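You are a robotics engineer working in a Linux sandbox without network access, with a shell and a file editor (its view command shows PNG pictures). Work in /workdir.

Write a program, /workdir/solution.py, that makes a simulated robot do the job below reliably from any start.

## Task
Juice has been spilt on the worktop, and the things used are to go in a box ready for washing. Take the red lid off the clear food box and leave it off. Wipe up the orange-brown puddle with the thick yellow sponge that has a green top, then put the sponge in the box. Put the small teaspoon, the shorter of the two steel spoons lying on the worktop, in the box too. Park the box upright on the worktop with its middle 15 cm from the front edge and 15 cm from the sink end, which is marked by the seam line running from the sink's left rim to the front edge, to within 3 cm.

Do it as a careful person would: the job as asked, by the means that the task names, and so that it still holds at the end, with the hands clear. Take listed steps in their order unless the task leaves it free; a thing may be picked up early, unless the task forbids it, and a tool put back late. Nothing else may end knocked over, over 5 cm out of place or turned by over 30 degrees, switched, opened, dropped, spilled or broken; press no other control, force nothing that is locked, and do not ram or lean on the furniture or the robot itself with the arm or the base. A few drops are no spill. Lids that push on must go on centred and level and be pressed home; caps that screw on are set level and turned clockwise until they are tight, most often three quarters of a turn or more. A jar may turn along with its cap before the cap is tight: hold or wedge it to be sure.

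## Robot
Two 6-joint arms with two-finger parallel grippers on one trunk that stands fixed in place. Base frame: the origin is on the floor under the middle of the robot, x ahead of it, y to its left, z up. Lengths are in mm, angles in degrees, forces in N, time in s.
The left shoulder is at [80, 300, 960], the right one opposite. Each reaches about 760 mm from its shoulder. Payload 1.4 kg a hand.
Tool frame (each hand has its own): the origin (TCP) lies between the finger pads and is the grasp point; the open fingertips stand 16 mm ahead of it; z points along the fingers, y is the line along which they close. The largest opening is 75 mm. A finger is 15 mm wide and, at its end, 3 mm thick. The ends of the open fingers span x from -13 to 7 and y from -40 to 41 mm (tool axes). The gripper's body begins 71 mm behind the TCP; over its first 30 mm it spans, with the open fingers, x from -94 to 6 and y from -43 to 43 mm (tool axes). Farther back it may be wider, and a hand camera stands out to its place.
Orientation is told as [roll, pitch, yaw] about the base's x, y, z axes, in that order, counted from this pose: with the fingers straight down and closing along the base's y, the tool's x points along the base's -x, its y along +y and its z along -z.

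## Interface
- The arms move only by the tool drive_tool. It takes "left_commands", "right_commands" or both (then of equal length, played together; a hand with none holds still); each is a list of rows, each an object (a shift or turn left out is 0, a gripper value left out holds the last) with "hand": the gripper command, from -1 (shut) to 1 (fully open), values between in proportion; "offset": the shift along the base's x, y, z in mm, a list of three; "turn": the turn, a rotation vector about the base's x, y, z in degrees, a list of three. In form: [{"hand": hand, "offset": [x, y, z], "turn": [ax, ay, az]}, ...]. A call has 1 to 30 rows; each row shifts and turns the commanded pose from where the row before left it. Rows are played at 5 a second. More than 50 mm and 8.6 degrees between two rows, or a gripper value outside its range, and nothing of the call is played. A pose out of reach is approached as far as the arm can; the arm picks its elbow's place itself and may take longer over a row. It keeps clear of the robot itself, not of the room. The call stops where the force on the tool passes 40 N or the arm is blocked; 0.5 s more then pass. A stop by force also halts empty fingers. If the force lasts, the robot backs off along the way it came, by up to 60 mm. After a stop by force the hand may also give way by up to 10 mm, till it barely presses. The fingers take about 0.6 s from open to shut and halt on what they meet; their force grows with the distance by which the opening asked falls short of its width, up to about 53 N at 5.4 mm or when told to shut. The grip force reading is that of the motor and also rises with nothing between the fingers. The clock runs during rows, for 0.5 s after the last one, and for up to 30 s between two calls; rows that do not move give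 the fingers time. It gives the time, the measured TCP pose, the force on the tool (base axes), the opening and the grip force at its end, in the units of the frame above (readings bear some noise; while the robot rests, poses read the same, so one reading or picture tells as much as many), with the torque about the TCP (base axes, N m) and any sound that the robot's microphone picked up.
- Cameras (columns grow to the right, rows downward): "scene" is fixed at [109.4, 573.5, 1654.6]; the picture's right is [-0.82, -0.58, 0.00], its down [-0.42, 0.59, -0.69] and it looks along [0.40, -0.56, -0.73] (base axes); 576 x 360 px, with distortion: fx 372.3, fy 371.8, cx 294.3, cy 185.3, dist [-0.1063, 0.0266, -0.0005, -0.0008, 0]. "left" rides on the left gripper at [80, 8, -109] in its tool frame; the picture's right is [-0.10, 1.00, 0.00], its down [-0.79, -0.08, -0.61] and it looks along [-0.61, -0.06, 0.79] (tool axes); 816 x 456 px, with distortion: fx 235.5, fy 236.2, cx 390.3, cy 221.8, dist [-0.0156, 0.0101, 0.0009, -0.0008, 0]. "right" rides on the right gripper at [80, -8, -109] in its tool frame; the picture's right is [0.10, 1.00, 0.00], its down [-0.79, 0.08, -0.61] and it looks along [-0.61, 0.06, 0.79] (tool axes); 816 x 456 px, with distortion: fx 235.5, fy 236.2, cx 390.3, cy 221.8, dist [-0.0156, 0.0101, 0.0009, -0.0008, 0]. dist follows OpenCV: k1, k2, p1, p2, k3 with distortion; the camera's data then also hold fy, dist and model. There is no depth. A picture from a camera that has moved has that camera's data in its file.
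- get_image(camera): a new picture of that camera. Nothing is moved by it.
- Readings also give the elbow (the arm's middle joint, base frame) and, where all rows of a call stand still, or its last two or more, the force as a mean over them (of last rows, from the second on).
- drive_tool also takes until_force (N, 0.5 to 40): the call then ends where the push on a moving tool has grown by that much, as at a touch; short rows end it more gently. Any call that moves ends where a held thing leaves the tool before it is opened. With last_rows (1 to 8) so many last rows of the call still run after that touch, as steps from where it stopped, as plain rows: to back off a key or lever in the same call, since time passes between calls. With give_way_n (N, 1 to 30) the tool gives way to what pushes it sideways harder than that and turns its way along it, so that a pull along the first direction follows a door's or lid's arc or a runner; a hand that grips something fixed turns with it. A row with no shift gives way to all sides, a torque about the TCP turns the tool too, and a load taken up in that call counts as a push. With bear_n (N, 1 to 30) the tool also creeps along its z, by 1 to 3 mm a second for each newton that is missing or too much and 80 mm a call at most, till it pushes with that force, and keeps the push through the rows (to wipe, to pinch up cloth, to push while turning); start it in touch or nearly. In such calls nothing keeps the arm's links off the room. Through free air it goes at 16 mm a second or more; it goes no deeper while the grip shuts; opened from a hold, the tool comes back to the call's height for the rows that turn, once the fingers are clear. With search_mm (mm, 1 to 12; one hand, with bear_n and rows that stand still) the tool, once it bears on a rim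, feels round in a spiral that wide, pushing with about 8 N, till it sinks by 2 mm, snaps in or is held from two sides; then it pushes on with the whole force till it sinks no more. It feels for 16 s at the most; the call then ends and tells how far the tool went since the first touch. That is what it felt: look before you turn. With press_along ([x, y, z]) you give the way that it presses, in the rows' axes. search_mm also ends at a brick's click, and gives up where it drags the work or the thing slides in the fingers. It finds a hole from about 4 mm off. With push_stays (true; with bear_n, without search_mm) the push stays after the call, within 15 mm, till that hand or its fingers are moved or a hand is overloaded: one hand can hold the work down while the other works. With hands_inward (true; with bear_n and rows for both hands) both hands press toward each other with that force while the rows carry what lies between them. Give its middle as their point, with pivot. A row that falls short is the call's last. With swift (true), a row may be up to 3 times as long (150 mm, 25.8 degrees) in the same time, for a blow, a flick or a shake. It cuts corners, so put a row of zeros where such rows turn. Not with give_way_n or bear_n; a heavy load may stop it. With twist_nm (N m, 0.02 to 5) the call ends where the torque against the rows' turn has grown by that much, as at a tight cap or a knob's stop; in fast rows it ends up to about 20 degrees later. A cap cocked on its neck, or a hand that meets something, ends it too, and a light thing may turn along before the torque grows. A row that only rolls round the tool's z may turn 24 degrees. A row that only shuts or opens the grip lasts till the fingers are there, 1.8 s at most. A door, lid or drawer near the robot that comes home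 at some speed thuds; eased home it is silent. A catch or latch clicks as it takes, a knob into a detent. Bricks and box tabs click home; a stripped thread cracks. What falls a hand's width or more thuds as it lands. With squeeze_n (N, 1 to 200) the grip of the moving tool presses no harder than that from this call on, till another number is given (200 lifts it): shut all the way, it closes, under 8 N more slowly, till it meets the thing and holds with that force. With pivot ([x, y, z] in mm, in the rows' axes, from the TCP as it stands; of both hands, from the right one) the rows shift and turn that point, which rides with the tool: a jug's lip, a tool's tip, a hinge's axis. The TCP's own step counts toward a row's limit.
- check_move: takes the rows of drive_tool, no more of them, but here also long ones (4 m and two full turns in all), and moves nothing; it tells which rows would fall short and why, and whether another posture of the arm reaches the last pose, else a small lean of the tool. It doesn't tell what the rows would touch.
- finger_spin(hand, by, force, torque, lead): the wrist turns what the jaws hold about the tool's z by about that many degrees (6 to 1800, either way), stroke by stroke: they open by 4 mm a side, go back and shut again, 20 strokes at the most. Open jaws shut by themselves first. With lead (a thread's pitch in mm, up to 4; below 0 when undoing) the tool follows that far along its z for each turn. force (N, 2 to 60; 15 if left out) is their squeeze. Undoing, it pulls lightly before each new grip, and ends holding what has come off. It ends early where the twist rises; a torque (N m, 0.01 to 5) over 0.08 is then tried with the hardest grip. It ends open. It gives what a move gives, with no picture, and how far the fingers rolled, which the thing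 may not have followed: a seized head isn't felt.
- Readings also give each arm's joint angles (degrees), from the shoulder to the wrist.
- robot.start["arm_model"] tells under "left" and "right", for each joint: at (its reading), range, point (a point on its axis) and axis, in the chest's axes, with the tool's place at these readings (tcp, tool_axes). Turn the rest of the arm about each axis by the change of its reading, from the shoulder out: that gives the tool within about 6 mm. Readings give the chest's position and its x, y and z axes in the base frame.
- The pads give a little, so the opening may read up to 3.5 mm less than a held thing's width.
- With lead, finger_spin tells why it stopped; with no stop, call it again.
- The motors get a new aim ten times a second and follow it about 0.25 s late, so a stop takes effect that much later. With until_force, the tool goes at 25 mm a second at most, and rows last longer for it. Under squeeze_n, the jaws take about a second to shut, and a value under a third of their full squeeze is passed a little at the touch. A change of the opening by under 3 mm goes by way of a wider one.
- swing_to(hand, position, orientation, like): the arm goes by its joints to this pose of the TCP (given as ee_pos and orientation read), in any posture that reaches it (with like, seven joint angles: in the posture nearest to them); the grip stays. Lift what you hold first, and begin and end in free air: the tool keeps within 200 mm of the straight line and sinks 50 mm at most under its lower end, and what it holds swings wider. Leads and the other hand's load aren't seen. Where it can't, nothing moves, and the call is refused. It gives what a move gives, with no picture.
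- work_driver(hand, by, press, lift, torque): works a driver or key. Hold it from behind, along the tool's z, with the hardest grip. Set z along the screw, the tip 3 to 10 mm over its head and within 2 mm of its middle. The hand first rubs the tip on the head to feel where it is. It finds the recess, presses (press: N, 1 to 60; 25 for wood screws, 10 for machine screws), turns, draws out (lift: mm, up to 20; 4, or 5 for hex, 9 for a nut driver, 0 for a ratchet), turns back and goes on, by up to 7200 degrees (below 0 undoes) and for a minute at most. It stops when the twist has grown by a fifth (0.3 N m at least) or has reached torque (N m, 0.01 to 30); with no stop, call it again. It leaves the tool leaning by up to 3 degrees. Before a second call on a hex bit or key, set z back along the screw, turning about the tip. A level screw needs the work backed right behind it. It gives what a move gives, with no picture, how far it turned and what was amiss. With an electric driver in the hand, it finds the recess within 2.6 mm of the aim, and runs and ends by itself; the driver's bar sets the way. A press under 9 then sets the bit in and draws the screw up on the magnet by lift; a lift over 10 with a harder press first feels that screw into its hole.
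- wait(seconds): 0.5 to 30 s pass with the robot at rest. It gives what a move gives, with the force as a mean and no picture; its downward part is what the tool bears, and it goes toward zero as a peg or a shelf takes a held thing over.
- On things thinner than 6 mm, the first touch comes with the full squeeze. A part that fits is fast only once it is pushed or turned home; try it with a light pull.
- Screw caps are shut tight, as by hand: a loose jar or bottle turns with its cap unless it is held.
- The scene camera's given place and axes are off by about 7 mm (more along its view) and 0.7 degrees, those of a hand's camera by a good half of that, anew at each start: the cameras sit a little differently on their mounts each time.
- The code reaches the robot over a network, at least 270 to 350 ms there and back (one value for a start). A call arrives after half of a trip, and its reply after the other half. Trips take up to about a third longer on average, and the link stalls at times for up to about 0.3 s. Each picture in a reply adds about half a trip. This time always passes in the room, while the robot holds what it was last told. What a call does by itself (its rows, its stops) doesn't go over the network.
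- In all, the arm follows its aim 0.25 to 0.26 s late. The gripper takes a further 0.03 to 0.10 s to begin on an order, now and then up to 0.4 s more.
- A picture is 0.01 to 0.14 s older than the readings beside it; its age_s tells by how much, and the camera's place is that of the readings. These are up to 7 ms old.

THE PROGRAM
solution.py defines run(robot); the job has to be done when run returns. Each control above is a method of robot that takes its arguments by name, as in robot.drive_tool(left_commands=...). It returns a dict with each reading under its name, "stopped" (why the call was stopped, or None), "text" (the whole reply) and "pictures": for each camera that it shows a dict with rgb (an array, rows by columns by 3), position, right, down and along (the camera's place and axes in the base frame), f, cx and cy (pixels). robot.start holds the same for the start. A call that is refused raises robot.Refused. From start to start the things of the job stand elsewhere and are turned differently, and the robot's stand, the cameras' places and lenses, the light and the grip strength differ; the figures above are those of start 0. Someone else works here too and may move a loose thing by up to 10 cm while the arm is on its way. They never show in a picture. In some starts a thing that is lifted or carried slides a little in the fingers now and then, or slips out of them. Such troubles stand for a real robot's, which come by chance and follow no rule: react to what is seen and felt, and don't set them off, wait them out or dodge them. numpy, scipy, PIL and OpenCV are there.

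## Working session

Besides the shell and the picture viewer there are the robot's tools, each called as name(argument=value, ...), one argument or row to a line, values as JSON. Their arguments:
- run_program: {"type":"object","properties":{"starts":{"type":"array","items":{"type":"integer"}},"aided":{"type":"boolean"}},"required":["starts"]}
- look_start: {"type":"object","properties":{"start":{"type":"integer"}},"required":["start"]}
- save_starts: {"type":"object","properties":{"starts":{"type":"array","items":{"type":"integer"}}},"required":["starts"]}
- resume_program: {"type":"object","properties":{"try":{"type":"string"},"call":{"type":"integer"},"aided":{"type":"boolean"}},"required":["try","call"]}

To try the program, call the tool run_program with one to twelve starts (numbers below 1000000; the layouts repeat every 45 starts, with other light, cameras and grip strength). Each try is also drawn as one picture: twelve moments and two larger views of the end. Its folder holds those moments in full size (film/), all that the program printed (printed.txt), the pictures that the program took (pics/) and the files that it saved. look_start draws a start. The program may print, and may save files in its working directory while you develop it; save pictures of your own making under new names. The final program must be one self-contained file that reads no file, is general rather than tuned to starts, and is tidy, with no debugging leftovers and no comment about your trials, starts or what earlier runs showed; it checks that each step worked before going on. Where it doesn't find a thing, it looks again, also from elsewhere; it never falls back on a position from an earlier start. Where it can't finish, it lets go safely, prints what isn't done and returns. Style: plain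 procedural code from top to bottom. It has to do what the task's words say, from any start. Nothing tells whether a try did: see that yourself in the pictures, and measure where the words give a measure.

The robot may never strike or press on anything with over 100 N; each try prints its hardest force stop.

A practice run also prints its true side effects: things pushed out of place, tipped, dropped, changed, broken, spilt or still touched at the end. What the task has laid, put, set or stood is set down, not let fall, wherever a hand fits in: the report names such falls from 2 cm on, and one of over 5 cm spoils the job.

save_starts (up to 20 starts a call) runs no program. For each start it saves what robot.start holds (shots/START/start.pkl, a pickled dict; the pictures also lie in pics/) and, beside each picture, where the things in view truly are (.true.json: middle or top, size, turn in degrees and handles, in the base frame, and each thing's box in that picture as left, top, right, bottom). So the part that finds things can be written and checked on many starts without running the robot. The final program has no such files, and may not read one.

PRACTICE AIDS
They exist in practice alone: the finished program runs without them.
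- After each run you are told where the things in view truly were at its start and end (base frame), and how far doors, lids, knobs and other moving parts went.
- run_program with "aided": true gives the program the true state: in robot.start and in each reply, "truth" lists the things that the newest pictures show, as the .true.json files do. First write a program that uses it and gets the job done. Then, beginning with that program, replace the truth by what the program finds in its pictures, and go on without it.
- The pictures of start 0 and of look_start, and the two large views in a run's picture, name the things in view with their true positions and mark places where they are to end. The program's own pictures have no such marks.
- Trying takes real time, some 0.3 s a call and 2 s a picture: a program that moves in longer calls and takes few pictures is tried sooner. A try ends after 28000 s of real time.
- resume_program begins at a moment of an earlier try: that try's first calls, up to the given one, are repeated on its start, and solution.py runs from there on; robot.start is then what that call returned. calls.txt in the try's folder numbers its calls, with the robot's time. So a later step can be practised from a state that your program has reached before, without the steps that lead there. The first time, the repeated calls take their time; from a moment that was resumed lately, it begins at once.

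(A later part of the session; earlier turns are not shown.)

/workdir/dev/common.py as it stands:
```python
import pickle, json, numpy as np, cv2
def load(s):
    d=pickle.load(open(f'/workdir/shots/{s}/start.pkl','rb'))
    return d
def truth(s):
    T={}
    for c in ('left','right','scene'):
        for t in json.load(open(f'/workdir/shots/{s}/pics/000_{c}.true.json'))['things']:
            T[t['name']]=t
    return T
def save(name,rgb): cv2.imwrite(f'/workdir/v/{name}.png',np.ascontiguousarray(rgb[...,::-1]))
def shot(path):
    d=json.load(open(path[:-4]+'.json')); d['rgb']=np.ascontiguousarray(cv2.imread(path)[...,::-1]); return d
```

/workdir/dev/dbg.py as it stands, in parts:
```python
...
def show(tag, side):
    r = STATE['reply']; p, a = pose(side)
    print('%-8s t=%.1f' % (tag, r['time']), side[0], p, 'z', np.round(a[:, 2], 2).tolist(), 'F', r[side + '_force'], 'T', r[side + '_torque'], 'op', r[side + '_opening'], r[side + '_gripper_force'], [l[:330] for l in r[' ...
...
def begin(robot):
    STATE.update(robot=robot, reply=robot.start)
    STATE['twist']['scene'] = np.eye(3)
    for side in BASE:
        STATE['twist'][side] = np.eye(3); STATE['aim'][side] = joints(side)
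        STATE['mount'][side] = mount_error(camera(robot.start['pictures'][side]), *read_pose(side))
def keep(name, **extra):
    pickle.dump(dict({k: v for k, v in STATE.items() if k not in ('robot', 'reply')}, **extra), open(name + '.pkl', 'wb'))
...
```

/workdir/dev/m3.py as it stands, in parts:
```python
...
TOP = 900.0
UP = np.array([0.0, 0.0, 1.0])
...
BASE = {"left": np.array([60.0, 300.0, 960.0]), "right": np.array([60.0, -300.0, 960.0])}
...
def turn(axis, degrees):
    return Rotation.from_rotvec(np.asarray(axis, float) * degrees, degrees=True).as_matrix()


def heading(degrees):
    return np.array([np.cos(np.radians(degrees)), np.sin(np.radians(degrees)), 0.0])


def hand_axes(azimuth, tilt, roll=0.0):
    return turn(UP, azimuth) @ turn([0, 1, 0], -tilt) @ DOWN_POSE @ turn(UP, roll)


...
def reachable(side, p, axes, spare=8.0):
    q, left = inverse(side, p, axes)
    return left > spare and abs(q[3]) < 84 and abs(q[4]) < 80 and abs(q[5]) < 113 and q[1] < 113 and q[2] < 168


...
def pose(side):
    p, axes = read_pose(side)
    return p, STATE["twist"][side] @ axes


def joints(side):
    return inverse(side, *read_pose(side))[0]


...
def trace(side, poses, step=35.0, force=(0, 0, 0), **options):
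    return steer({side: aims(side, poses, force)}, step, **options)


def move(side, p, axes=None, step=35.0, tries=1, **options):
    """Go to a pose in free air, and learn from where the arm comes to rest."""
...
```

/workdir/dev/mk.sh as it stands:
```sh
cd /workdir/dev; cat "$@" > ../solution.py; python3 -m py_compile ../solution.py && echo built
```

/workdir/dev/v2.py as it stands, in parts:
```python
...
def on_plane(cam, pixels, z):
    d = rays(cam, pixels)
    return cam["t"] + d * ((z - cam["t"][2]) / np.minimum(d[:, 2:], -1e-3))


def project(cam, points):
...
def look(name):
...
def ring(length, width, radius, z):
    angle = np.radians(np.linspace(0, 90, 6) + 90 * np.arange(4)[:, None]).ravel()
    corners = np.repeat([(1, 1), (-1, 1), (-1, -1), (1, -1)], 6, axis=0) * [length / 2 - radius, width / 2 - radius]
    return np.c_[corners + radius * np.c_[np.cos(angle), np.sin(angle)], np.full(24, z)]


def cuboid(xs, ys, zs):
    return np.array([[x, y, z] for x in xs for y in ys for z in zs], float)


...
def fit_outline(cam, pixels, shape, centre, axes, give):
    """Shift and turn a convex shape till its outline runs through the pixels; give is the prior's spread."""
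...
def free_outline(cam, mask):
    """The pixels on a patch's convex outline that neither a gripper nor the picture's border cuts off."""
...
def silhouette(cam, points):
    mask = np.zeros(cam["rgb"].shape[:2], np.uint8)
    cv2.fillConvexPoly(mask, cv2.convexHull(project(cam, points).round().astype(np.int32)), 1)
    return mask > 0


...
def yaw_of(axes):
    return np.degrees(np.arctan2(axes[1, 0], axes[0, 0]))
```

View /workdir/v/a.png

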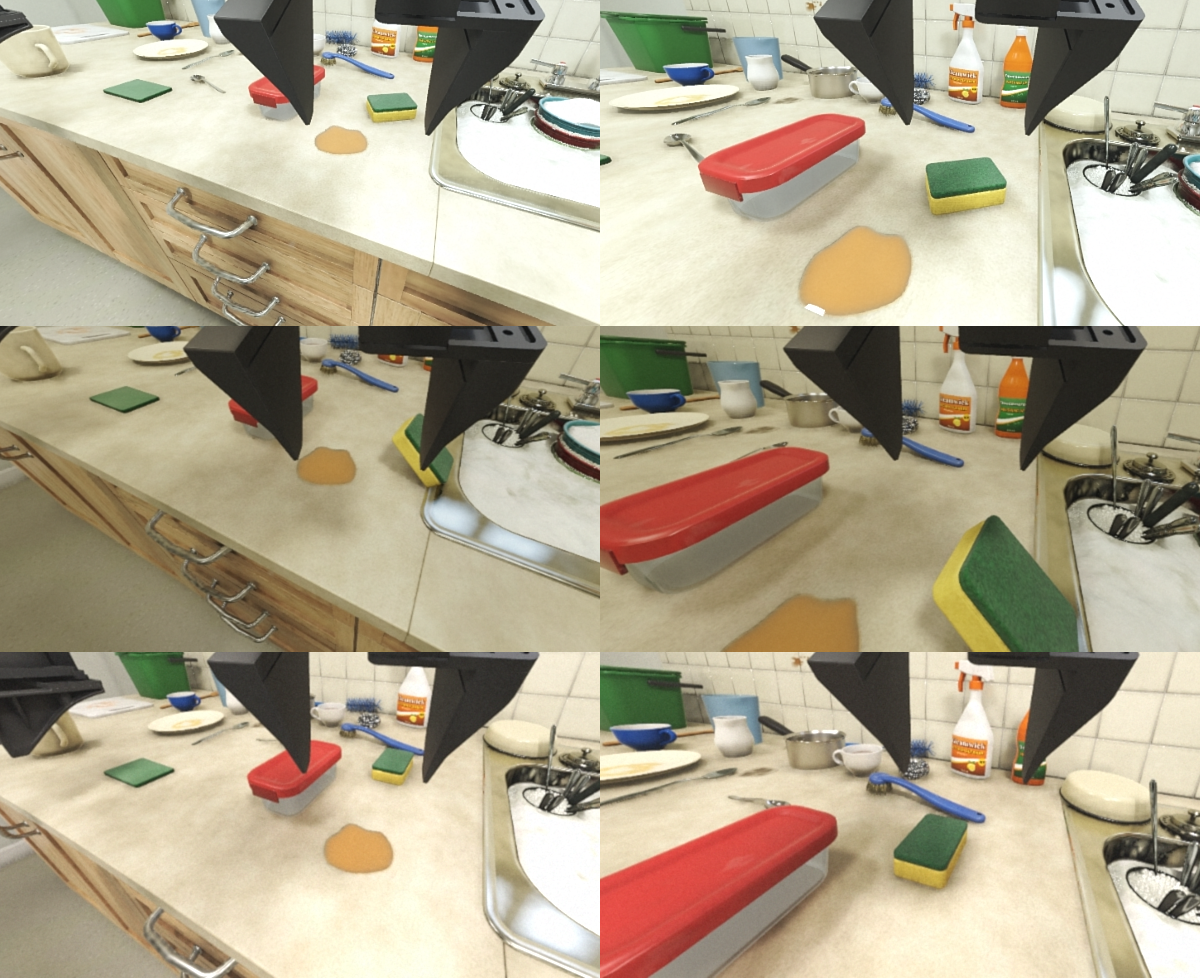

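View /workdir/v/b.png

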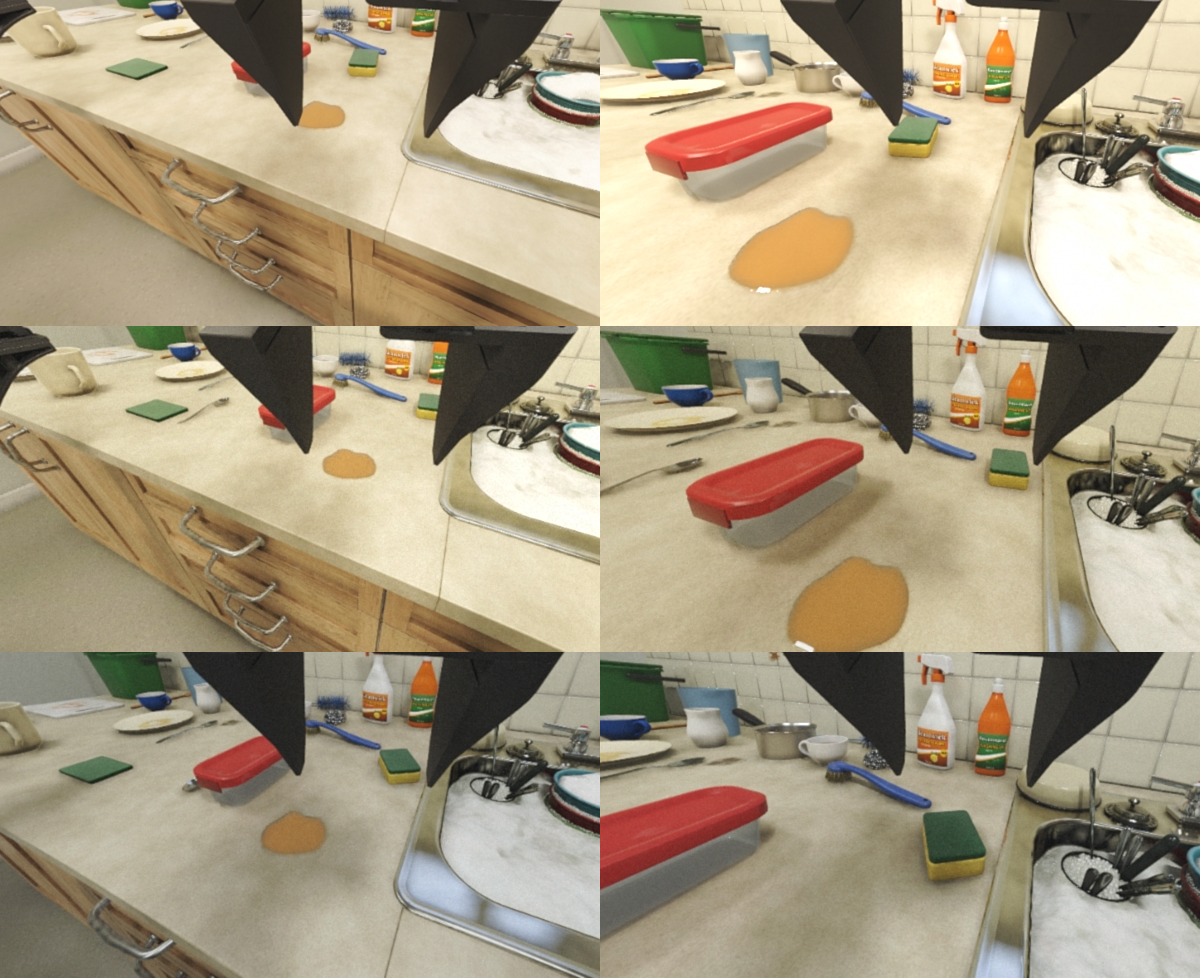

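```bash
cd /workdir/dev; cat > t15.py <<'E'
exec(open('m3.py').read()); exec(open('v2.py').read())
from common import *
np.set_printoptions(precision=1,suppress=True,linewidth=200)
for s in (0,3,5,8,20,35):
    cams=pickle.load(open(f'/workdir/runs/044_start{s}/cams.pkl','rb'))
    T=truth(s); b=np.array(T['food box']['centre'],float)
    for k in (1,):
        cam=cams[k]; hsv=cv2.cvtColor(cv2.GaussianBlur(cam['rgb'],(0,0),0.7),cv2.COLOR_RGB2HSV_FULL).astype(float)*[360/256,1/255,1]
        def at(p):
            u,v=project(cam,p)[0].round().astype(int); 
            return np.median(hsv[max(v-2,0):v+3,u-2:u+3].reshape(-1,3),0).round(2).tolist()
        c=np.array(T['sponge']['centre'],float)
        m=silhouette(cam,c+cuboid((-55,55),(-55,55),(-20,20)))
        px=hsv[m]; y=px[(px[:,0]>44)&(px[:,0]<70)&(px[:,1]>.4)]; g=px[(px[:,0]>90)&(px[:,0]<170)&(px[:,1]>.2)]
        print(s,'top',at([b[0]-10,b[1]-130,900]),'puddle',at([b[0]-65,b[1]-155,900]),'yellow',np.percentile(y,[5,50,95],axis=0).T.round(2).tolist(),'green',np.percentile(g,[5,50,95],axis=0).T.round(2).tolist())
E
python3 t15.py
```

```text
0 top [49.22, 0.17, 208.0] puddle [36.56, 0.53, 228.0] yellow [[49.22, 52.03, 59.06], [0.43, 0.58, 0.62], [149.3, 196.0, 230.0]] green [[115.31, 130.78, 133.59], [0.28, 0.35, 0.43], [92.0, 139.0, 163.0]]
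3 top [45.0, 0.27, 164.0] puddle [43.59, 0.27, 162.0] yellow [[47.81, 50.62, 56.25], [0.43, 0.61, 0.65], [130.0, 196.0, 210.0]] green [[105.47, 112.5, 116.72], [0.31, 0.35, 0.44], [80.0, 98.0, 105.0]]
5 top [40.78, 0.21, 245.0] puddle [37.97, 0.27, 196.0] yellow [[45.0, 46.41, 59.06], [0.47, 0.63, 0.65], [107.25, 193.0, 210.0]] green [[104.06, 119.53, 122.34], [0.27, 0.29, 0.35], [84.0, 102.0, 119.0]]
8 top [40.78, 0.25, 231.0] puddle [33.75, 0.62, 233.0] yellow [[45.0, 45.0, 61.88], [0.49, 0.65, 0.69], [99.65, 191.0, 215.0]] green [[91.41, 94.22, 105.47], [0.26, 0.28, 0.44], [87.5, 160.0, 165.0]]
20 top [42.19, 0.29, 172.0] puddle [35.16, 0.63, 182.0] yellow [[45.0, 46.41, 57.66], [0.53, 0.67, 0.7], [90.15, 160.0, 177.0]] green [[92.81, 101.25, 106.95], [0.29, 0.31, 0.43], [75.0, 123.0, 127.0]]
35 top [43.59, 0.2, 170.0] puddle [47.81, 0.21, 154.0] yellow [[45.0, 46.41, 57.66], [0.43, 0.6, 0.65], [79.6, 133.0, 155.0]] green [[111.09, 127.97, 132.4], [0.25, 0.3, 0.35], [56.0, 76.0, 92.0]]
```

```bash
cd /workdir/dev; cat > s1.py <<'E'


SPONGE = np.vstack([ring(90, 60, 6, -15), ring(90, 60, 6, 15)])


def tints(cam):
    """How much redder and how much yellower each pixel is than the pale surfaces of the room."""
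    r, g, b = cv2.split(np.log(cv2.GaussianBlur(cam["rgb"].astype(np.float32), (0, 0), 0.7) + 10))
    pale = (g > np.log(110)) & (r < np.log(260))
    return r - g - np.median((r - g)[pale]), g - b - np.median((g - b)[pale])


def patches(mask, least):
    count, labels, stats, _ = cv2.connectedComponentsWithStats(mask.astype(np.uint8))
    return [labels == i for i in range(1, count) if stats[i, 4] >= least]


def pixels_of(mask):
    return np.argwhere(mask)[:, ::-1]


def see_sponge(cam):
    red, yellow = tints(cam)
    top = (red < -0.13) & (yellow > -0.13) & (cam["rgb"].max(2) > 35)
    foam = (yellow > 0.33) & (red < 0.22 * yellow) & ~top
    found = []
    for patch in patches(cv2.morphologyEx((top | foam).astype(np.uint8), cv2.MORPH_CLOSE, np.ones((3, 3), np.uint8)), 80):
        if min((patch & top).sum(), (patch & foam).sum()) < 0.08 * patch.sum():
            continue
        flat = on_plane(cam, pixels_of(patch & top), TOP + 30)
        (x, y), size, angle = cv2.minAreaRect(flat[:, :2].astype(np.float32))
        if max(size) > 260 or max(size) < 40 or np.hypot(x, y) > 950:
            continue
        outline = free_outline(cam, patch)
        if len(outline) > 20:
            found += [fit_outline(cam, outline[::1 + len(outline) // 120], SPONGE, np.array([x, y, TOP + 16]), turn(UP, angle + quarter), (40, 40, 8, 0.7, 0.7, 30))
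                      for quarter in (0, 90)]
    return max(found, key=lambda fit: fit[2], default=None)
E
cat > t16.py <<'E'
exec(open('m3.py').read()); exec(open('v2.py').read()); exec(open('s1.py').read())
from common import *
np.set_printoptions(precision=1,suppress=True,linewidth=200)
ims=[]
for s in (0,3,5,8,20,35):
    cams=pickle.load(open(f'/workdir/runs/044_start{s}/cams.pkl','rb'))
    T=truth(s); t=T['sponge']; k=np.array(t['corners']); d=k[1]-k[0]; e=k[2]-k[1]
    if np.linalg.norm(d[:2])<np.linalg.norm(e[:2]): d=e
    print(s,t['centre'],round(np.degrees(np.arctan2(d[1],d[0]))%180))
    for i,cam in enumerate(cams):
        f=see_sponge(cam)
        if f: print('   ',i,f[0]-t['centre'],round(yaw_of(f[1])%180),round(f[2],2))
        if i==1:
            im=cam['rgb'].copy()
            if f:
                m=silhouette(cam,SPONGE@f[1].T+f[0]); cv2.drawContours(im,cv2.findContours(m.astype(np.uint8),0,1)[0],-1,(255,0,255),1)
                u,v=project(cam,f[0])[0].astype(int); ims.append(cv2.resize(cv2.getRectSubPix(im,(130,130),(float(u),float(v)))[::-1,::-1],None,fx=3,fy=3))
save('a',np.hstack(ims))
E
time python3 t16.py
```

```text
0 [670.0, -160.0, 916.0] 122
    0 [-11.   -2.4   2.7] 122 1.0
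    1 [-8.4 -5.9  5.1] 122 1.0
    2 [-10.4  -2.5   3.7] 122 1.0
    4 [ 0.8 -0.2  7.8] 123 0.74
    6 [-11.3  -0.2   1.7] 120 0.98
3 [548.0, -238.0, 945.0] 83
    0 [ 37.8  11.6 -28.3] 43 0.47
    1 [ 4.4 14.8 13.2] 39 0.45
    2 [18.9  9.2 -1.2] 49 0.38
    3 [ 55.9 -64.3 -27.3] 156 0.55
    6 [  8.3   3.5 -27.1] 77 0.6
5 [656.0, -130.0, 916.0] 0
    0 [-12.7  -6.9   4.6] 180 0.99
    1 [-4.1 -4.2 -3.4] 180 0.91
    2 [-11.4  -4.6   2.1] 179 0.99
    4 [ 16.4 -20.9  -0.1] 178 0.7
    6 [-4.1 -6.9  2.7] 176 0.74
8 [756.0, -51.0, 916.0] 14
    0 [ 5.  10.2  3.4] 13 0.93
    1 [18.8 10.6  6.2] 8 0.76
    2 [ 1.8 -2.5  5.4] 12 0.98
    3 [ 2.3 -7.7  0.1] 16 0.99
    4 [ 13.6 -10.9   1.2] 13 0.64
    6 [ -6.7 -15.1   0.5] 16 1.0
20 [822.0, -195.0, 916.0] 8
    0 [-6.9 -1.3 -0.4] 5 0.93
    1 [-3.2 -1.9  2.8] 8 0.94
    2 [-4.9  0.6  0.2] 7 1.0
    3 [ 1.4 -4.4  0.3] 9 1.0
    4 [ 17.2 -14.    2.7] 9 0.84
    6 [-5.1  6.6  0.9] 8 1.0
35 [670.0, -145.0, 916.0] 31
    0 [-2.7 -4.9  1.2] 32 0.96
    1 [-4.2 -6.5  2.7] 32 0.87
    2 [-9.1 -4.2  1.5] 33 0.93
    4 [  7.1 -11.4   6. ] 17 0.69
    6 [-14.2  -2.6   0.7] 32 0.96
real	0m3.063s
user	0m3.046s
sys	0m0.153s
```

View /workdir/v/a.png

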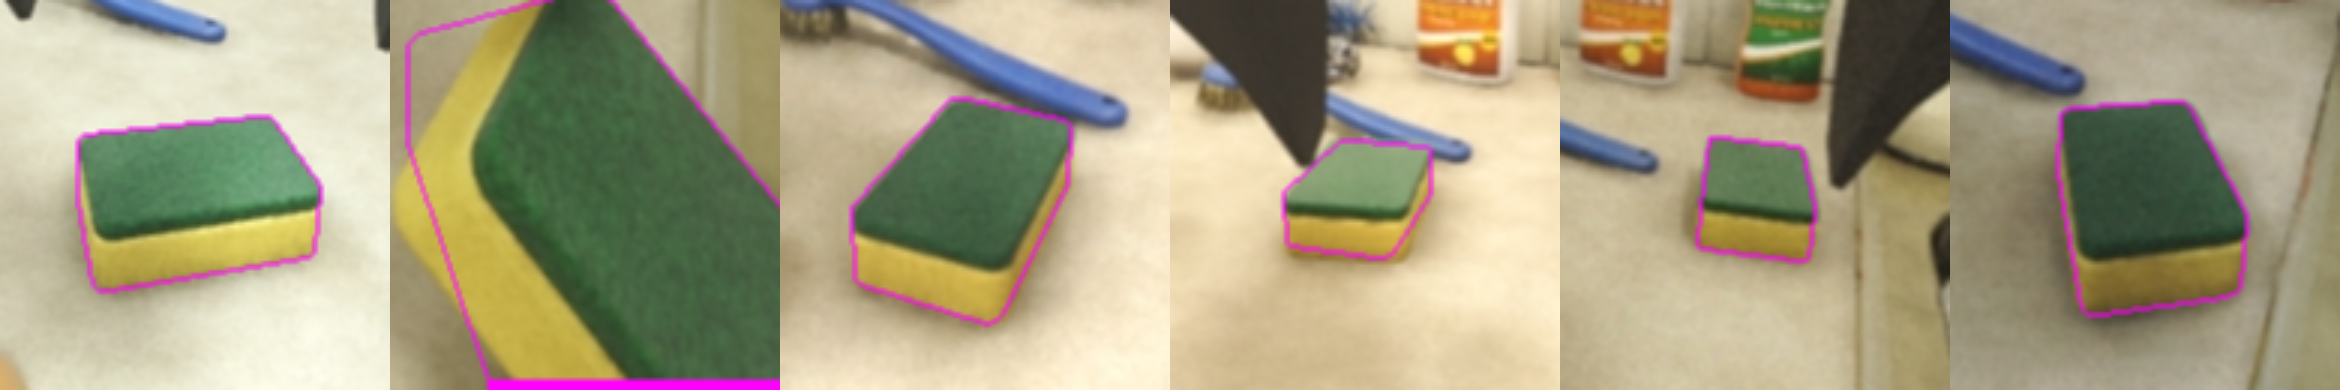

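```bash
cd /workdir/dev; cat > e.py <<'E'


def post(side, azimuth, reach, z, tilt):
    return np.array([*(BASE[side] + reach * heading(azimuth))[:2], z]), hand_axes(azimuth, tilt)


def bearing(side, p):
    v = p - BASE[side]
    return np.degrees(np.arctan2(v[1], v[0])), np.hypot(v[0], v[1])


def sp():
    T = truth('right'); T.update(truth())
    if 'sponge' in T: print('   TRUE', T['sponge']['centre'], T['sponge']['corners'], T['sponge']['top_z'])


def run(robot):
    begin(robot)
    for side in BASE:
        p, axes = pose(side)
        if p[2] < 1000:
            move(side, [p[0], p[1], 1020], turn(np.cross(UP, heading(joints(side)[0])), -10) @ axes)
    move('right', *post('right', 18, 310, 1090, 22), step=45)
    c, B, score = see_sponge(look('right'))
    for rnd in range(2):
        az, r = bearing('right', c); off = (yaw_of(B) - az + 90) % 180 - 90
        print('sponge', c, az, r, off, score)
        if r > 665:
            A = hand_axes(az, 62, 90); u = heading(az + off)
            for back, rise in ((40, 70), (0, 25)):
                tip = c - u * 22 + UP * 16
                move('right', tip - 15 * A[:, 2] - heading(az) * back + UP * rise, A, width=0, tries=2); show('above', 'right')
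                f = see_sponge(look('right')); print(f and (f[0], yaw_of(f[1]), f[2]))
                if f and f[2] > 0.7: c = f[0]
            p = c - u * 22 + UP * 10 - 15 * A[:, 2]
            trace('right', [(p, A)], 10, (0, 0, -4)); show('press', 'right'); look('right'); sp()
            trace('right', [(p - heading(az) * d, A) for d in (30, 60, 90, 120)], 12, (0, 0, -4)); show('drag', 'right'); look('right'); sp()
            move('right', p - heading(az) * 140 + UP * 70, A)
        elif abs(off) > 35:
            rel = off - np.sign(off) * 90
            A = hand_axes(az + rel * 0.5, 45)
            for back, rise in ((40, 70), (0, 25)):
                tip = c + UP * 16
                move('right', tip - 15 * A[:, 2] - heading(az) * back + UP * rise, A, width=45, tries=2); show('above', 'right')
                f = see_sponge(look('right')); print(f and (f[0], yaw_of(f[1]), f[2]))
                if f and f[2] > 0.7: c = f[0]
            p = c + UP * 10 - 15 * A[:, 2]
            trace('right', [(p, A)], 10, (0, 0, -4)); show('press', 'right'); look('right'); sp()
            poses = [(c + UP * 10 - heading(az) * 70 * s - 15 * turn(UP, -np.sign(off) * 50 * s) @ A[:, 2], turn(UP, -np.sign(off) * 50 * s) @ A) for s in (0.25, 0.5, 0.75, 1)]
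            trace('right', poses, 12, (0, 0, -4)); show('drag', 'right'); look('right'); sp()
            move('right', poses[-1][0] + UP * 70, poses[-1][1])
        else:
            break
        move('right', *post('right', az, 400, 1070, 28), step=45, width=75)
        c, B, score = see_sponge(look('right')); sp()
    az, r = bearing('right', c); off = (yaw_of(B) - az + 90) % 180 - 90
    print('sponge', c, az, r, off, score)
    keep('s', c=c, B=B)
E
sh mk.sh m3.py v2.py s1.py dbg.py e.py
```

```text
built
```

run_program(
  starts=[0,20,41],
  aided=true,
)

```text
start 0: the program ran to its end; ended at 49 s after 42 calls; force stops 0; side effects: sponge was laid on the spill, not wiped over it; picture: runs/045_start0/film.png
truly, at the start (base frame, mm): food box middle [620.0, 50.0, 930.0], turned 0.0 degrees; sponge middle [670.0, -160.0, 916.0]; teaspoon middle [616.0, 291.0, 907.0], turned 78.0 degrees; worktop top [760.0, 520.0, 900.0], turned -90.0 degrees; scouring pad middle [530.0, 400.0, 905.0]; top kitchen drawer middle [622.0, 85.0, 777.0], slid to 0.0 (shut 0.0, open 475.0); lid middle [620.0, 50.0, 959.0], turned 0.0 degrees; mug middle [510.0, 684.0, 954.0], turned -90.0 degrees
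truly, at the end (base frame, mm): food box middle [620.0, 50.0, 930.0], turned 0.0 degrees; sponge middle [621.0, -162.0, 916.0]; teaspoon middle [616.0, 291.0, 907.0], turned 78.0 degrees; worktop top [760.0, 520.0, 900.0], turned -90.0 degrees; scouring pad middle [530.0, 400.0, 905.0]; lid middle [620.0, 50.0, 959.0], turned 0.0 degrees; mug middle [510.0, 684.0, 954.0], turned -90.0 degrees
truly, parts that move: top kitchen drawer slides from 0 (shut) to 475 (open) mm: 0 at the start, 0 to 0 on the way, 0 at the end; second kitchen drawer slides from 0 (shut) to 475 (open) mm: 0 at the start, 0 to 0 on the way, 0 at the end
sponge [ 659.  -162.4  918.7] 12.939854763513164 614.5922523653056 -70.52849815012596 1.0
above    t=9.7 r [ 611.3 -173.8 1017.2] z [0.66, 0.28, -0.7] F [0.3, -0.2, 0.2] T [-0.05, 0.02, 0.0] op 45.0 0.1 []
(array([ 665.3, -164.2,  917.2]), np.float64(121.2990003667255), np.float64(0.981651376146789))
above    t=12.8 r [ 656.6 -167.4  969.5] z [0.66, 0.27, -0.7] F [-2.5, -0.9, -0.2] T [-0.03, 0.08, 0.06] op 45.0 0.1 []
(array([ 667.9, -164. ,  915.2]), np.float64(121.37601997865391), np.float64(0.9611650485436893))
press    t=15.5 r [ 657.6 -168.9  937.6] z [0.65, 0.27, -0.7] F [-9.8, -0.5, 0.8] T [0.02, -0.1, 0.04] op 45.0 0.2 []
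   TRUE [670.0, -160.0, 916.0] [[720.0, -182.0, 929.0], [672.0, -106.0, 919.0], [621.0, -138.0, 903.0], [669.0, -214.0, 903.0]] 932.0
drag     t=20.4 r [ 589.7 -194.9  911.4] z [0.18, 0.66, -0.73] F [1.0, -0.3, 1.2] T [-0.04, 0.1, -0.06] op 45.0 0.0 []
   TRUE [638.0, -171.0, 934.0] [[681.0, -195.0, 951.0], [623.0, -123.0, 949.0], [594.0, -146.0, 918.0], [652.0, -219.0, 918.0]] 968.0
   TRUE [632.0, -175.0, 933.0] [[673.0, -202.0, 913.0], [615.0, -129.0, 914.0], [591.0, -148.0, 952.0], [649.0, -222.0, 951.0]] 965.0
sponge [ 629.5 -173.5  940. ] 12.521594791666539 583.3419856894102 -81.85754501880928 0.7682926829268293
above    t=31.2 r [ 582.4 -185.6 1040.9] z [0.69, 0.2, -0.7] F [-6.0, -0.9, -2.6] T [-0.11, -0.06, -0.02] op 45.0 0.0 []
(array([ 636.8, -173.6,  934.1]), np.float64(121.42828878174403), np.float64(0.7454545454545455))
above    t=34.1 r [ 627.7 -176.1  986.9] z [0.68, 0.2, -0.7] F [5.5, 1.5, 3.1] T [0.03, 0.16, -0.07] op 45.0 0.1 []
(array([ 639. , -171.3,  938.4]), np.float64(127.075878085973), np.float64(0.7524752475247525))
press    t=36.7 r [ 634.1 -173.5  964. ] z [0.7, 0.2, -0.69] F [5.2, 0.9, 6.2] T [-0.06, 0.03, -0.01] op 45.0 0.1 []
   TRUE [636.0, -174.0, 930.0] [[679.0, -199.0, 947.0], [619.0, -127.0, 946.0], [592.0, -148.0, 914.0], [652.0, -221.0, 911.0]] 965.0
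drag     t=41.6 r [ 561.  -200.5  940.3] z [0.25, 0.63, -0.73] F [-10.0, 1.2, -2.9] T [-0.1, -0.03, -0.03] op 45.0 0.0 []
   TRUE [621.0, -162.0, 916.0] [[675.0, -156.0, 929.0], [595.0, -115.0, 929.0], [568.0, -168.0, 929.0], [648.0, -209.0, 929.0]] 932.0
   TRUE [621.0, -162.0, 916.0] [[675.0, -156.0, 929.0], [595.0, -115.0, 929.0], [568.0, -168.0, 929.0], [648.0, -209.0, 929.0]] 932.0
sponge [ 530.3 -171.9  991.7] 15.238372133019794 487.41763605756864 45.87727984647924 0.7920792079207921

start 20: the program crashed; ended at 31 s after 21 calls; force stops 0; side effects: sponge was laid on the spill, not wiped over it; picture: runs/045_start20/film.png
truly, at the start (base frame, mm): food box middle [620.0, 50.0, 930.0], turned 0.0 degrees; sponge middle [822.0, -195.0, 916.0]; teaspoon middle [579.0, 302.0, 907.0], turned 3.0 degrees; worktop top [760.0, 520.0, 900.0], turned -90.0 degrees; scouring pad middle [530.0, 400.0, 905.0]; top kitchen drawer middle [622.0, 85.0, 777.0], slid to 0.0 (shut 0.0, open 475.0); lid middle [620.0, 50.0, 959.0], turned 0.0 degrees; mug middle [510.0, 684.0, 954.0], turned -90.0 degrees
truly, at the end (base frame, mm): food box middle [620.0, 50.0, 930.0], turned 0.0 degrees; sponge middle [770.0, -199.0, 947.0]; teaspoon middle [579.0, 302.0, 907.0], turned 3.0 degrees; worktop top [760.0, 520.0, 900.0], turned -90.0 degrees; scouring pad middle [530.0, 400.0, 905.0]; lid middle [620.0, 50.0, 959.0], turned 0.0 degrees
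truly, parts that move: top kitchen drawer slides from 0 (shut) to 475 (open) mm: 0 at the start, 0 to 0 on the way, 0 at the end; second kitchen drawer slides from 0 (shut) to 475 (open) mm: 0 at the start, 0 to 0 on the way, 0 at the end
sponge [ 814.8 -196.1  915.7] 7.840130475665819 761.9447078431009 -2.9796840714266892 0.9285714285714286
above    t=11.1 r [ 740.8 -205.4 1010.7] z [0.88, 0.11, -0.46] F [-4.9, -0.3, 0.4] T [-0.03, -0.01, 0.04] op 0.0 39.8 []
(array([ 821.7, -192.9,  921.1]), np.float64(7.988075955216253), np.float64(0.9479166666666666))
above    t=14.3 r [ 781.4 -196.4  960.4] z [0.87, 0.12, -0.48] F [-1.7, -1.5, 0.4] T [-0.05, -0.13, 0.01] op 0.0 39.3 []
(array([ 821.2, -189.4,  917.4]), np.float64(8.635916490691303), np.float64(0.9310344827586207))
press    t=17.4 r [ 785.9 -193.7  932.7] z [0.87, 0.11, -0.47] F [-5.0, -0.4, 4.2] T [-0.02, -0.07, -0.05] op 0.0 39.2 []
   TRUE [823.0, -195.0, 916.0] [[871.0, -218.0, 919.0], [863.0, -159.0, 929.0], [774.0, -171.0, 903.0], [782.0, -231.0, 903.0]] 932.0
drag     t=22.6 r [ 662.  -209.5  908.2] z [0.85, 0.12, -0.52] F [7.7, 1.8, 0.9] T [0.0, 0.02, -0.05] op 0.0 39.7 []
   TRUE [770.0, -199.0, 947.0] [[790.0, -228.0, 913.0], [781.0, -166.0, 915.0], [750.0, -170.0, 980.0], [759.0, -233.0, 981.0]] 995.0
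Traceback (most recent call last):
  File "solution.py", line 451, in run
    c, B, score = see_sponge(look('right')); sp()
    ^^^^^^^^^^^
TypeError: cannot unpack non-iterable NoneType object

start 41: the program ran to its end; ended at 53 s after 42 calls; force stops 0; side effects: sponge was laid on the spill, not wiped over it; picture: runs/045_start41/film.png
truly, at the start (base frame, mm): food box middle [570.0, 50.0, 930.0], turned 0.0 degrees; sponge middle [703.0, -26.0, 916.0]; teaspoon middle [499.0, 164.0, 907.0], turned 175.0 degrees; worktop top [710.0, 520.0, 900.0], turned -90.0 degrees; scouring pad middle [480.0, 400.0, 905.0]; top kitchen drawer middle [572.0, 85.0, 777.0], slid to 0.0 (shut 0.0, open 475.0); lid middle [570.0, 50.0, 959.0], turned 0.0 degrees; second kitchen drawer middle [572.0, 85.0, 634.0], slid to 0.0 (shut 0.0, open 475.0)
truly, at the end (base frame, mm): food box middle [570.0, 50.0, 930.0], turned 0.0 degrees; sponge middle [651.0, -37.0, 934.0]; teaspoon middle [499.0, 164.0, 907.0], turned 175.0 degrees; worktop top [710.0, 520.0, 900.0], turned -90.0 degrees; scouring pad middle [480.0, 400.0, 905.0]; lid middle [570.0, 50.0, 959.0], turned 0.0 degrees; top kitchen drawer middle [572.0, 85.0, 777.0], slid to 0.0 (shut 0.0, open 475.0)
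truly, parts that move: top kitchen drawer slides from 0 (shut) to 475 (open) mm: 0 at the start, 0 to 0 on the way, 0 at the end; second kitchen drawer slides from 0 (shut) to 475 (open) mm: 0 at the start, 0 to 0 on the way, 0 at the end; spray bottle trigger turns from 0 (shut) to 20 (open) degrees: -0 at the start, -0 to -0 on the way, -0 at the end
sponge [694.2 -33.6 917.4] 22.78727499765754 687.8625973203921 62.89039963233432 1.0
above    t=10.5 r [ 643.4  -76.6 1009.4] z [0.81, 0.34, -0.47] F [-6.8, -1.3, -0.7] T [-0.06, 0.0, -0.02] op 0.0 37.2 []
(array([710.4, -27. , 913.2]), np.float64(86.10263995833414), np.float64(0.8389830508474576))
above    t=13.7 r [697.3 -54.2 962.7] z [0.82, 0.34, -0.47] F [1.8, 0.4, 0.1] T [0.01, -0.07, 0.08] op 0.0 37.3 []
(array([705.9, -22.2, 913.7]), np.float64(86.90133274494951), np.float64(0.7714285714285715))
press    t=17.3 r [692.6 -53.2 926.9] z [0.81, 0.33, -0.48] F [1.2, -0.3, 5.8] T [-0.05, 0.05, 0.06] op 0.0 37.2 []
   TRUE [704.0, -26.0, 916.0] [[737.0, 17.0, 929.0], [677.0, 21.0, 904.0], [670.0, -69.0, 903.0], [730.0, -73.0, 916.0]] 932.0
drag     t=22.3 r [572.7 -98.2 903.2] z [0.78, 0.32, -0.53] F [6.1, 2.7, 0.4] T [-0.06, 0.11, -0.01] op 0.0 37.2 []
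   TRUE [651.0, -37.0, 934.0] [[685.0, -74.0, 952.0], [645.0, 12.0, 918.0], [618.0, 0.0, 918.0], [658.0, -87.0, 950.0]] 968.0
   TRUE [651.0, -37.0, 934.0] [[685.0, -74.0, 952.0], [645.0, 12.0, 918.0], [618.0, 0.0, 918.0], [658.0, -87.0, 950.0]] 968.0
sponge [650.4 -42.  943.2] 23.605438126026186 644.2702682036888 88.54142138952145 1.0
above    t=34.6 r [ 596.5  -64.5 1034.1] z [0.65, 0.27, -0.7] F [0.2, -0.6, 1.1] T [-0.02, 0.02, -0.03] op 44.8 0.0 []
(array([643.5, -40.8, 945.9]), np.float64(107.77215599887636), np.float64(0.8518518518518519))
above    t=37.6 r [624.  -49.1 998.7] z [0.67, 0.28, -0.69] F [-3.2, -1.3, 0.0] T [-0.01, -0.07, -0.02] op 44.8 0.0 []
(array([636. , -43. , 945.2]), np.float64(100.81005129288133), np.float64(0.8163265306122449))
press    t=40.4 r [611.2 -52.1 933.9] z [0.58, 0.24, -0.78] F [-7.0, -2.5, -2.5] T [-0.08, -0.03, 0.01] op 44.8 0.1 []
   TRUE [651.0, -37.0, 934.0] [[685.0, -74.0, 952.0], [646.0, 12.0, 918.0], [618.0, 0.0, 918.0], [657.0, -87.0, 950.0]] 968.0
drag     t=45.5 r [553.2 -66.4 940.7] z [0.58, -0.33, -0.75] F [4.5, 3.1, 2.0] T [-0.04, 0.15, 0.08] op 44.8 0.0 []
   TRUE [651.0, -37.0, 934.0] [[685.0, -74.0, 952.0], [646.0, 12.0, 918.0], [618.0, 0.0, 918.0], [657.0, -87.0, 950.0]] 968.0
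   TRUE [651.0, -37.0, 934.0] [[685.0, -74.0, 952.0], [646.0, 12.0, 918.0], [618.0, 0.0, 918.0], [657.0, -87.0, 950.0]] 968.0
sponge [651.5 -43.4 942.3] 23.453487569673374 644.7313982893886 88.15478356793426 1.0
```

```bash
cd /workdir/dev; python3 - <<'E'
import cv2,glob,numpy as np
rows=[]
for s in (0,20,41):
    fs=[f for f in sorted(glob.glob(f'/workdir/runs/045_start{s}/pics/*right.png')) if '/000' not in f][1:9]
    ims=[]
    for f in fs:
        im=cv2.imread(f)[::-1,::-1][130:456,230:630].copy(); cv2.putText(im,f[-13:-4],(3,14),0,.5,(255,0,0),1); ims.append(im)
    ims=[ims[i] for i in (1,2,4,7) if i<len(ims)]
    while len(ims)<4: ims.append(ims[0]*0)
    rows.append(np.hstack(ims))
cv2.imwrite('/workdir/v/a.png',np.vstack(rows))
E
```

```text
(no output)
```

View /workdir/v/a.png

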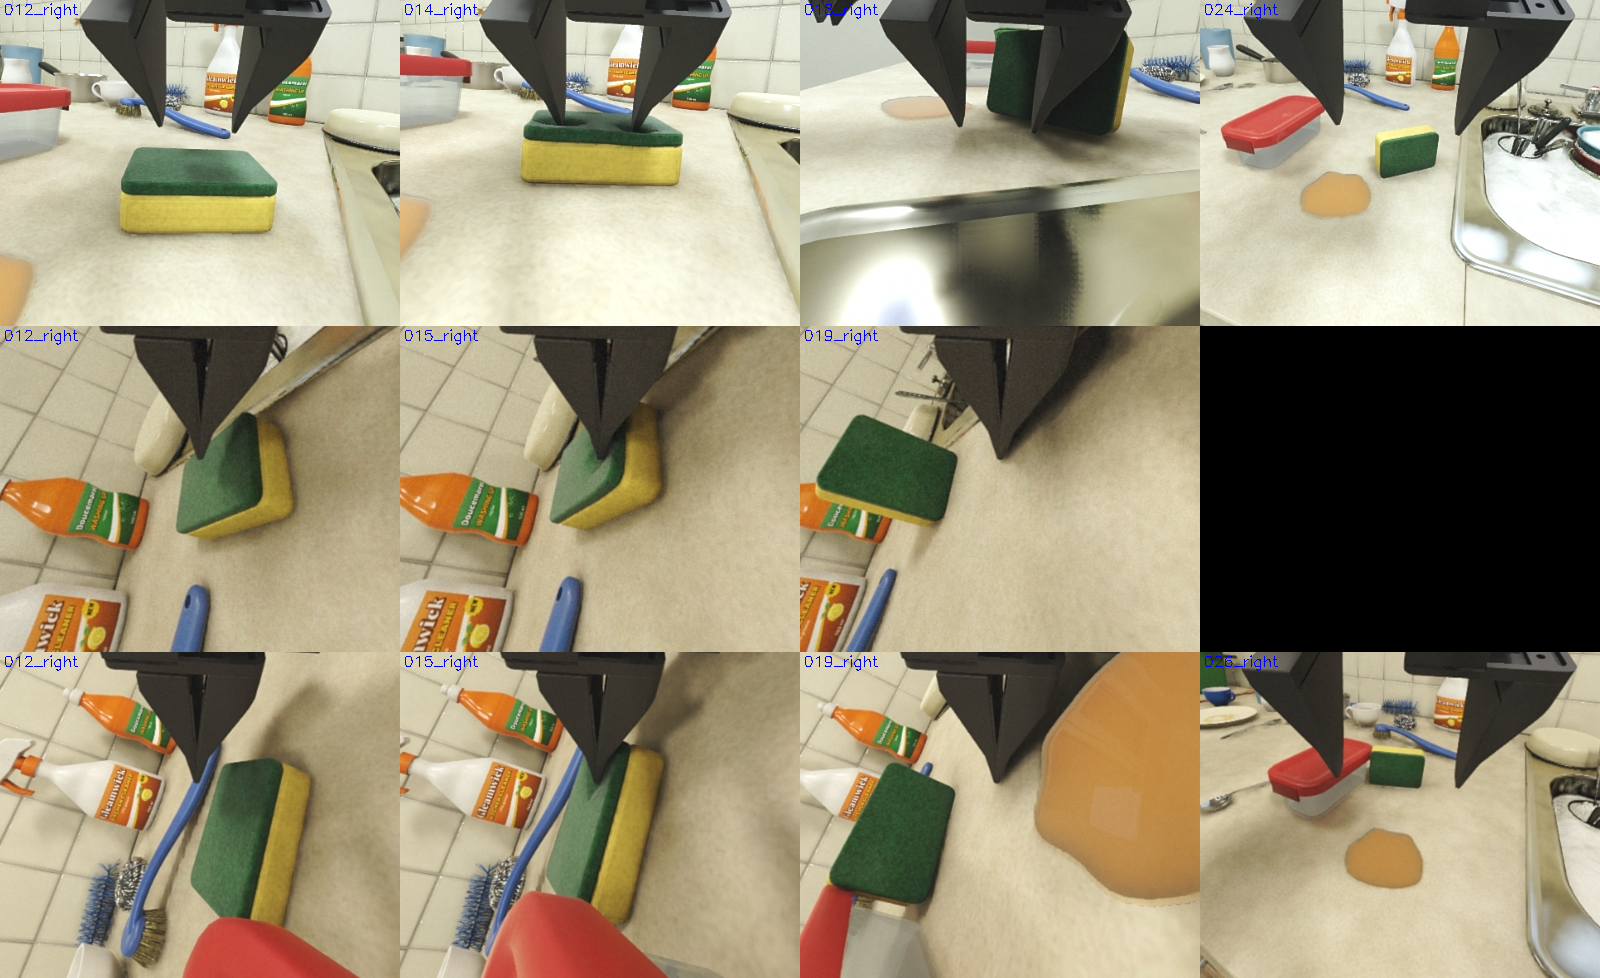

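```bash
cd /workdir/dev; cat > t17.py <<'E'
exec(open('m3.py').read())
from common import *
np.set_printoptions(precision=1,suppress=True,linewidth=200)
d=load(0); print([(j['range']) for j in d['arm_model']['right']['joints']] if 'joints' in d['arm_model']['right'] else d['arm_model']['right'])
def reach(A,z,spare=4):
    best=0
    for r in range(300,800,2):
        if reachable('right',BASE['right']*[1,1,0]+[r,0,z],A,spare): best=r
    return best
for lean in (0,10,20):
  print('lean',lean)
  for tilt in (30,40,45,50,55):
    print(tilt,[reach(turn(heading(phi),lean)@hand_axes(phi,tilt),925) for phi in (0,15,30,45,60,75,90)],[reach(turn(heading(phi),-lean)@hand_axes(phi,tilt),925) for phi in (45,90)])
print([(t,reach(hand_axes(0,t,90),932),reach(hand_axes(0,t,90),932,1)) for t in (50,60,65,70,75,80)])
E
python3 t17.py
```

```text
{'at': [-0.19, 7.92, 0.0, 118.36, 53.66, 89.46, -0.27], 'range': [[-148.0, 173.0], [-88.0, 118.0], [0.0, 0.0], [2.0, 175.0], [-88.0, 88.0], [2.0, 178.0], [-118.0, 118.0]], 'point': [[60.0, -300.0, -40.9], [80.0, -300.0, 0.0], [80.0, -300.0, 0.0], [116.4, -300.2, 261.5], [349.4, -301.0, 164.9], [388.9, -301.1, 90.9], [349.5, -300.7, 55.6]], 'axis': [[0.0, 0.0, 1.0], [0.0034, 1.0, 0.0], [0.0, 0.0, 0.0], [0.0034, 1.0, 0.0], [0.0034, 1.0, 0.0], [-1.0, 0.0034, -0.001], [0.0011, 0.0094, -1.0]], 'slides': [False, False, False, False, False, False, False], 'tcp': [305.6, -299.5, -75.5], 'tool_axes': [[-1.0, -0.0013, -0.0011], [-0.0013, 1.0, 0.0094], [0.0011, 0.0094, -1.0]]}
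lean 0
30 [574, 572, 562, 548, 528, 502, 452] [548, 452]
40 [620, 616, 602, 580, 550, 512, 432] [580, 432]
45 [642, 638, 622, 596, 560, 516, 416] [596, 416]
50 [664, 658, 642, 612, 572, 520, 390] [612, 390]
55 [684, 678, 660, 630, 584, 524, 0] [630, 0]
lean 10
30 [574, 560, 540, 516, 484, 428, 356] [580, 524]
40 [620, 606, 582, 550, 512, 440, 322] [612, 512]
45 [642, 628, 602, 566, 524, 446, 0] [626, 502]
50 [664, 650, 622, 584, 536, 450, 0] [640, 486]
55 [684, 670, 644, 604, 548, 452, 0] [654, 0]
lean 20
30 [576, 548, 518, 480, 414, 328, 0] [612, 570]
40 [622, 596, 560, 518, 454, 334, 0] [642, 562]
45 [644, 618, 582, 538, 476, 334, 0] [656, 556]
50 [666, 642, 606, 556, 496, 328, 0] [668, 548]
55 [686, 662, 628, 578, 514, 306, 0] [680, 536]
[(50, 698, 700), (60, 730, 732), (65, 742, 746), (70, 752, 756), (75, 760, 764), (80, 766, 770)]
```

```bash
cd /workdir/dev; cat > e.py <<'E'


def post(side, azimuth, reach, z, tilt):
    return np.array([*(BASE[side] + reach * heading(azimuth))[:2], z]), hand_axes(azimuth, tilt)


def bearing(side, p):
    v = p - BASE[side]
    return np.degrees(np.arctan2(v[1], v[0])), np.hypot(v[0], v[1])


def sp():
    T = truth('right')
    if 'sponge' not in T: T = truth()
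    if 'sponge' in T:
        k=np.array(T['sponge']['corners']); d=k[1]-k[0]; e=k[2]-k[1]
        if np.linalg.norm(d[:2])<np.linalg.norm(e[:2]): d=e
        print('   TRUE', T['sponge']['centre'], round(np.degrees(np.arctan2(d[1],d[0]))%180), T['sponge']['top_z'])


def run(robot):
    begin(robot)
    for side in BASE:
        p, axes = pose(side)
        if p[2] < 1000:
            move(side, [p[0], p[1], 1020], turn(np.cross(UP, heading(joints(side)[0])), -10) @ axes)
    move('right', *post('right', 18, 310, 1090, 22), step=45)
    c, B, score = see_sponge(look('right'))
    az, r = bearing('right', c); off = (yaw_of(B) - az + 90) % 180 - 90
    print('sponge', c, az, r, off, score)
    spot = turn(UP, az + off) @ [-15 * abs(np.sin(np.radians(off))), -20 * np.sin(np.radians(off)), 16]
    tilt = next((t for t in range(45, 76, 5) if reachable('right', c + spot - 15 * hand_axes(az, t, 90)[:, 2], hand_axes(az, t, 90), 6)), 75)
    A = hand_axes(az, tilt, 90); print(tilt)
    for back, rise in ((40, 70), (0, 20)):
        move('right', c + spot - 15 * A[:, 2] - heading(az) * back + UP * rise, A, width=0, tries=2); show('above', 'right')
        f = see_sponge(look('right')); print(f and (f[0], yaw_of(f[1]), f[2]))
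        if f and f[2] > 0.7: c = f[0]
    p = c + spot - UP * 3 - 15 * A[:, 2]
    trace('right', [(p, A)], 10, (0, 0, -2)); show('press', 'right'); look('right'); sp()
    for ds in ((15, 30), (45, 60), (75, 90)):
        trace('right', [(p - heading(az) * d, A) for d in ds], 10, (0, 0, -2)); show('drag', 'right'); look('right'); sp()
    move('right', p - heading(az) * 90 + UP * 70, A); sp()
E
sh mk.sh m3.py v2.py s1.py dbg.py e.py
```

```text
built
```

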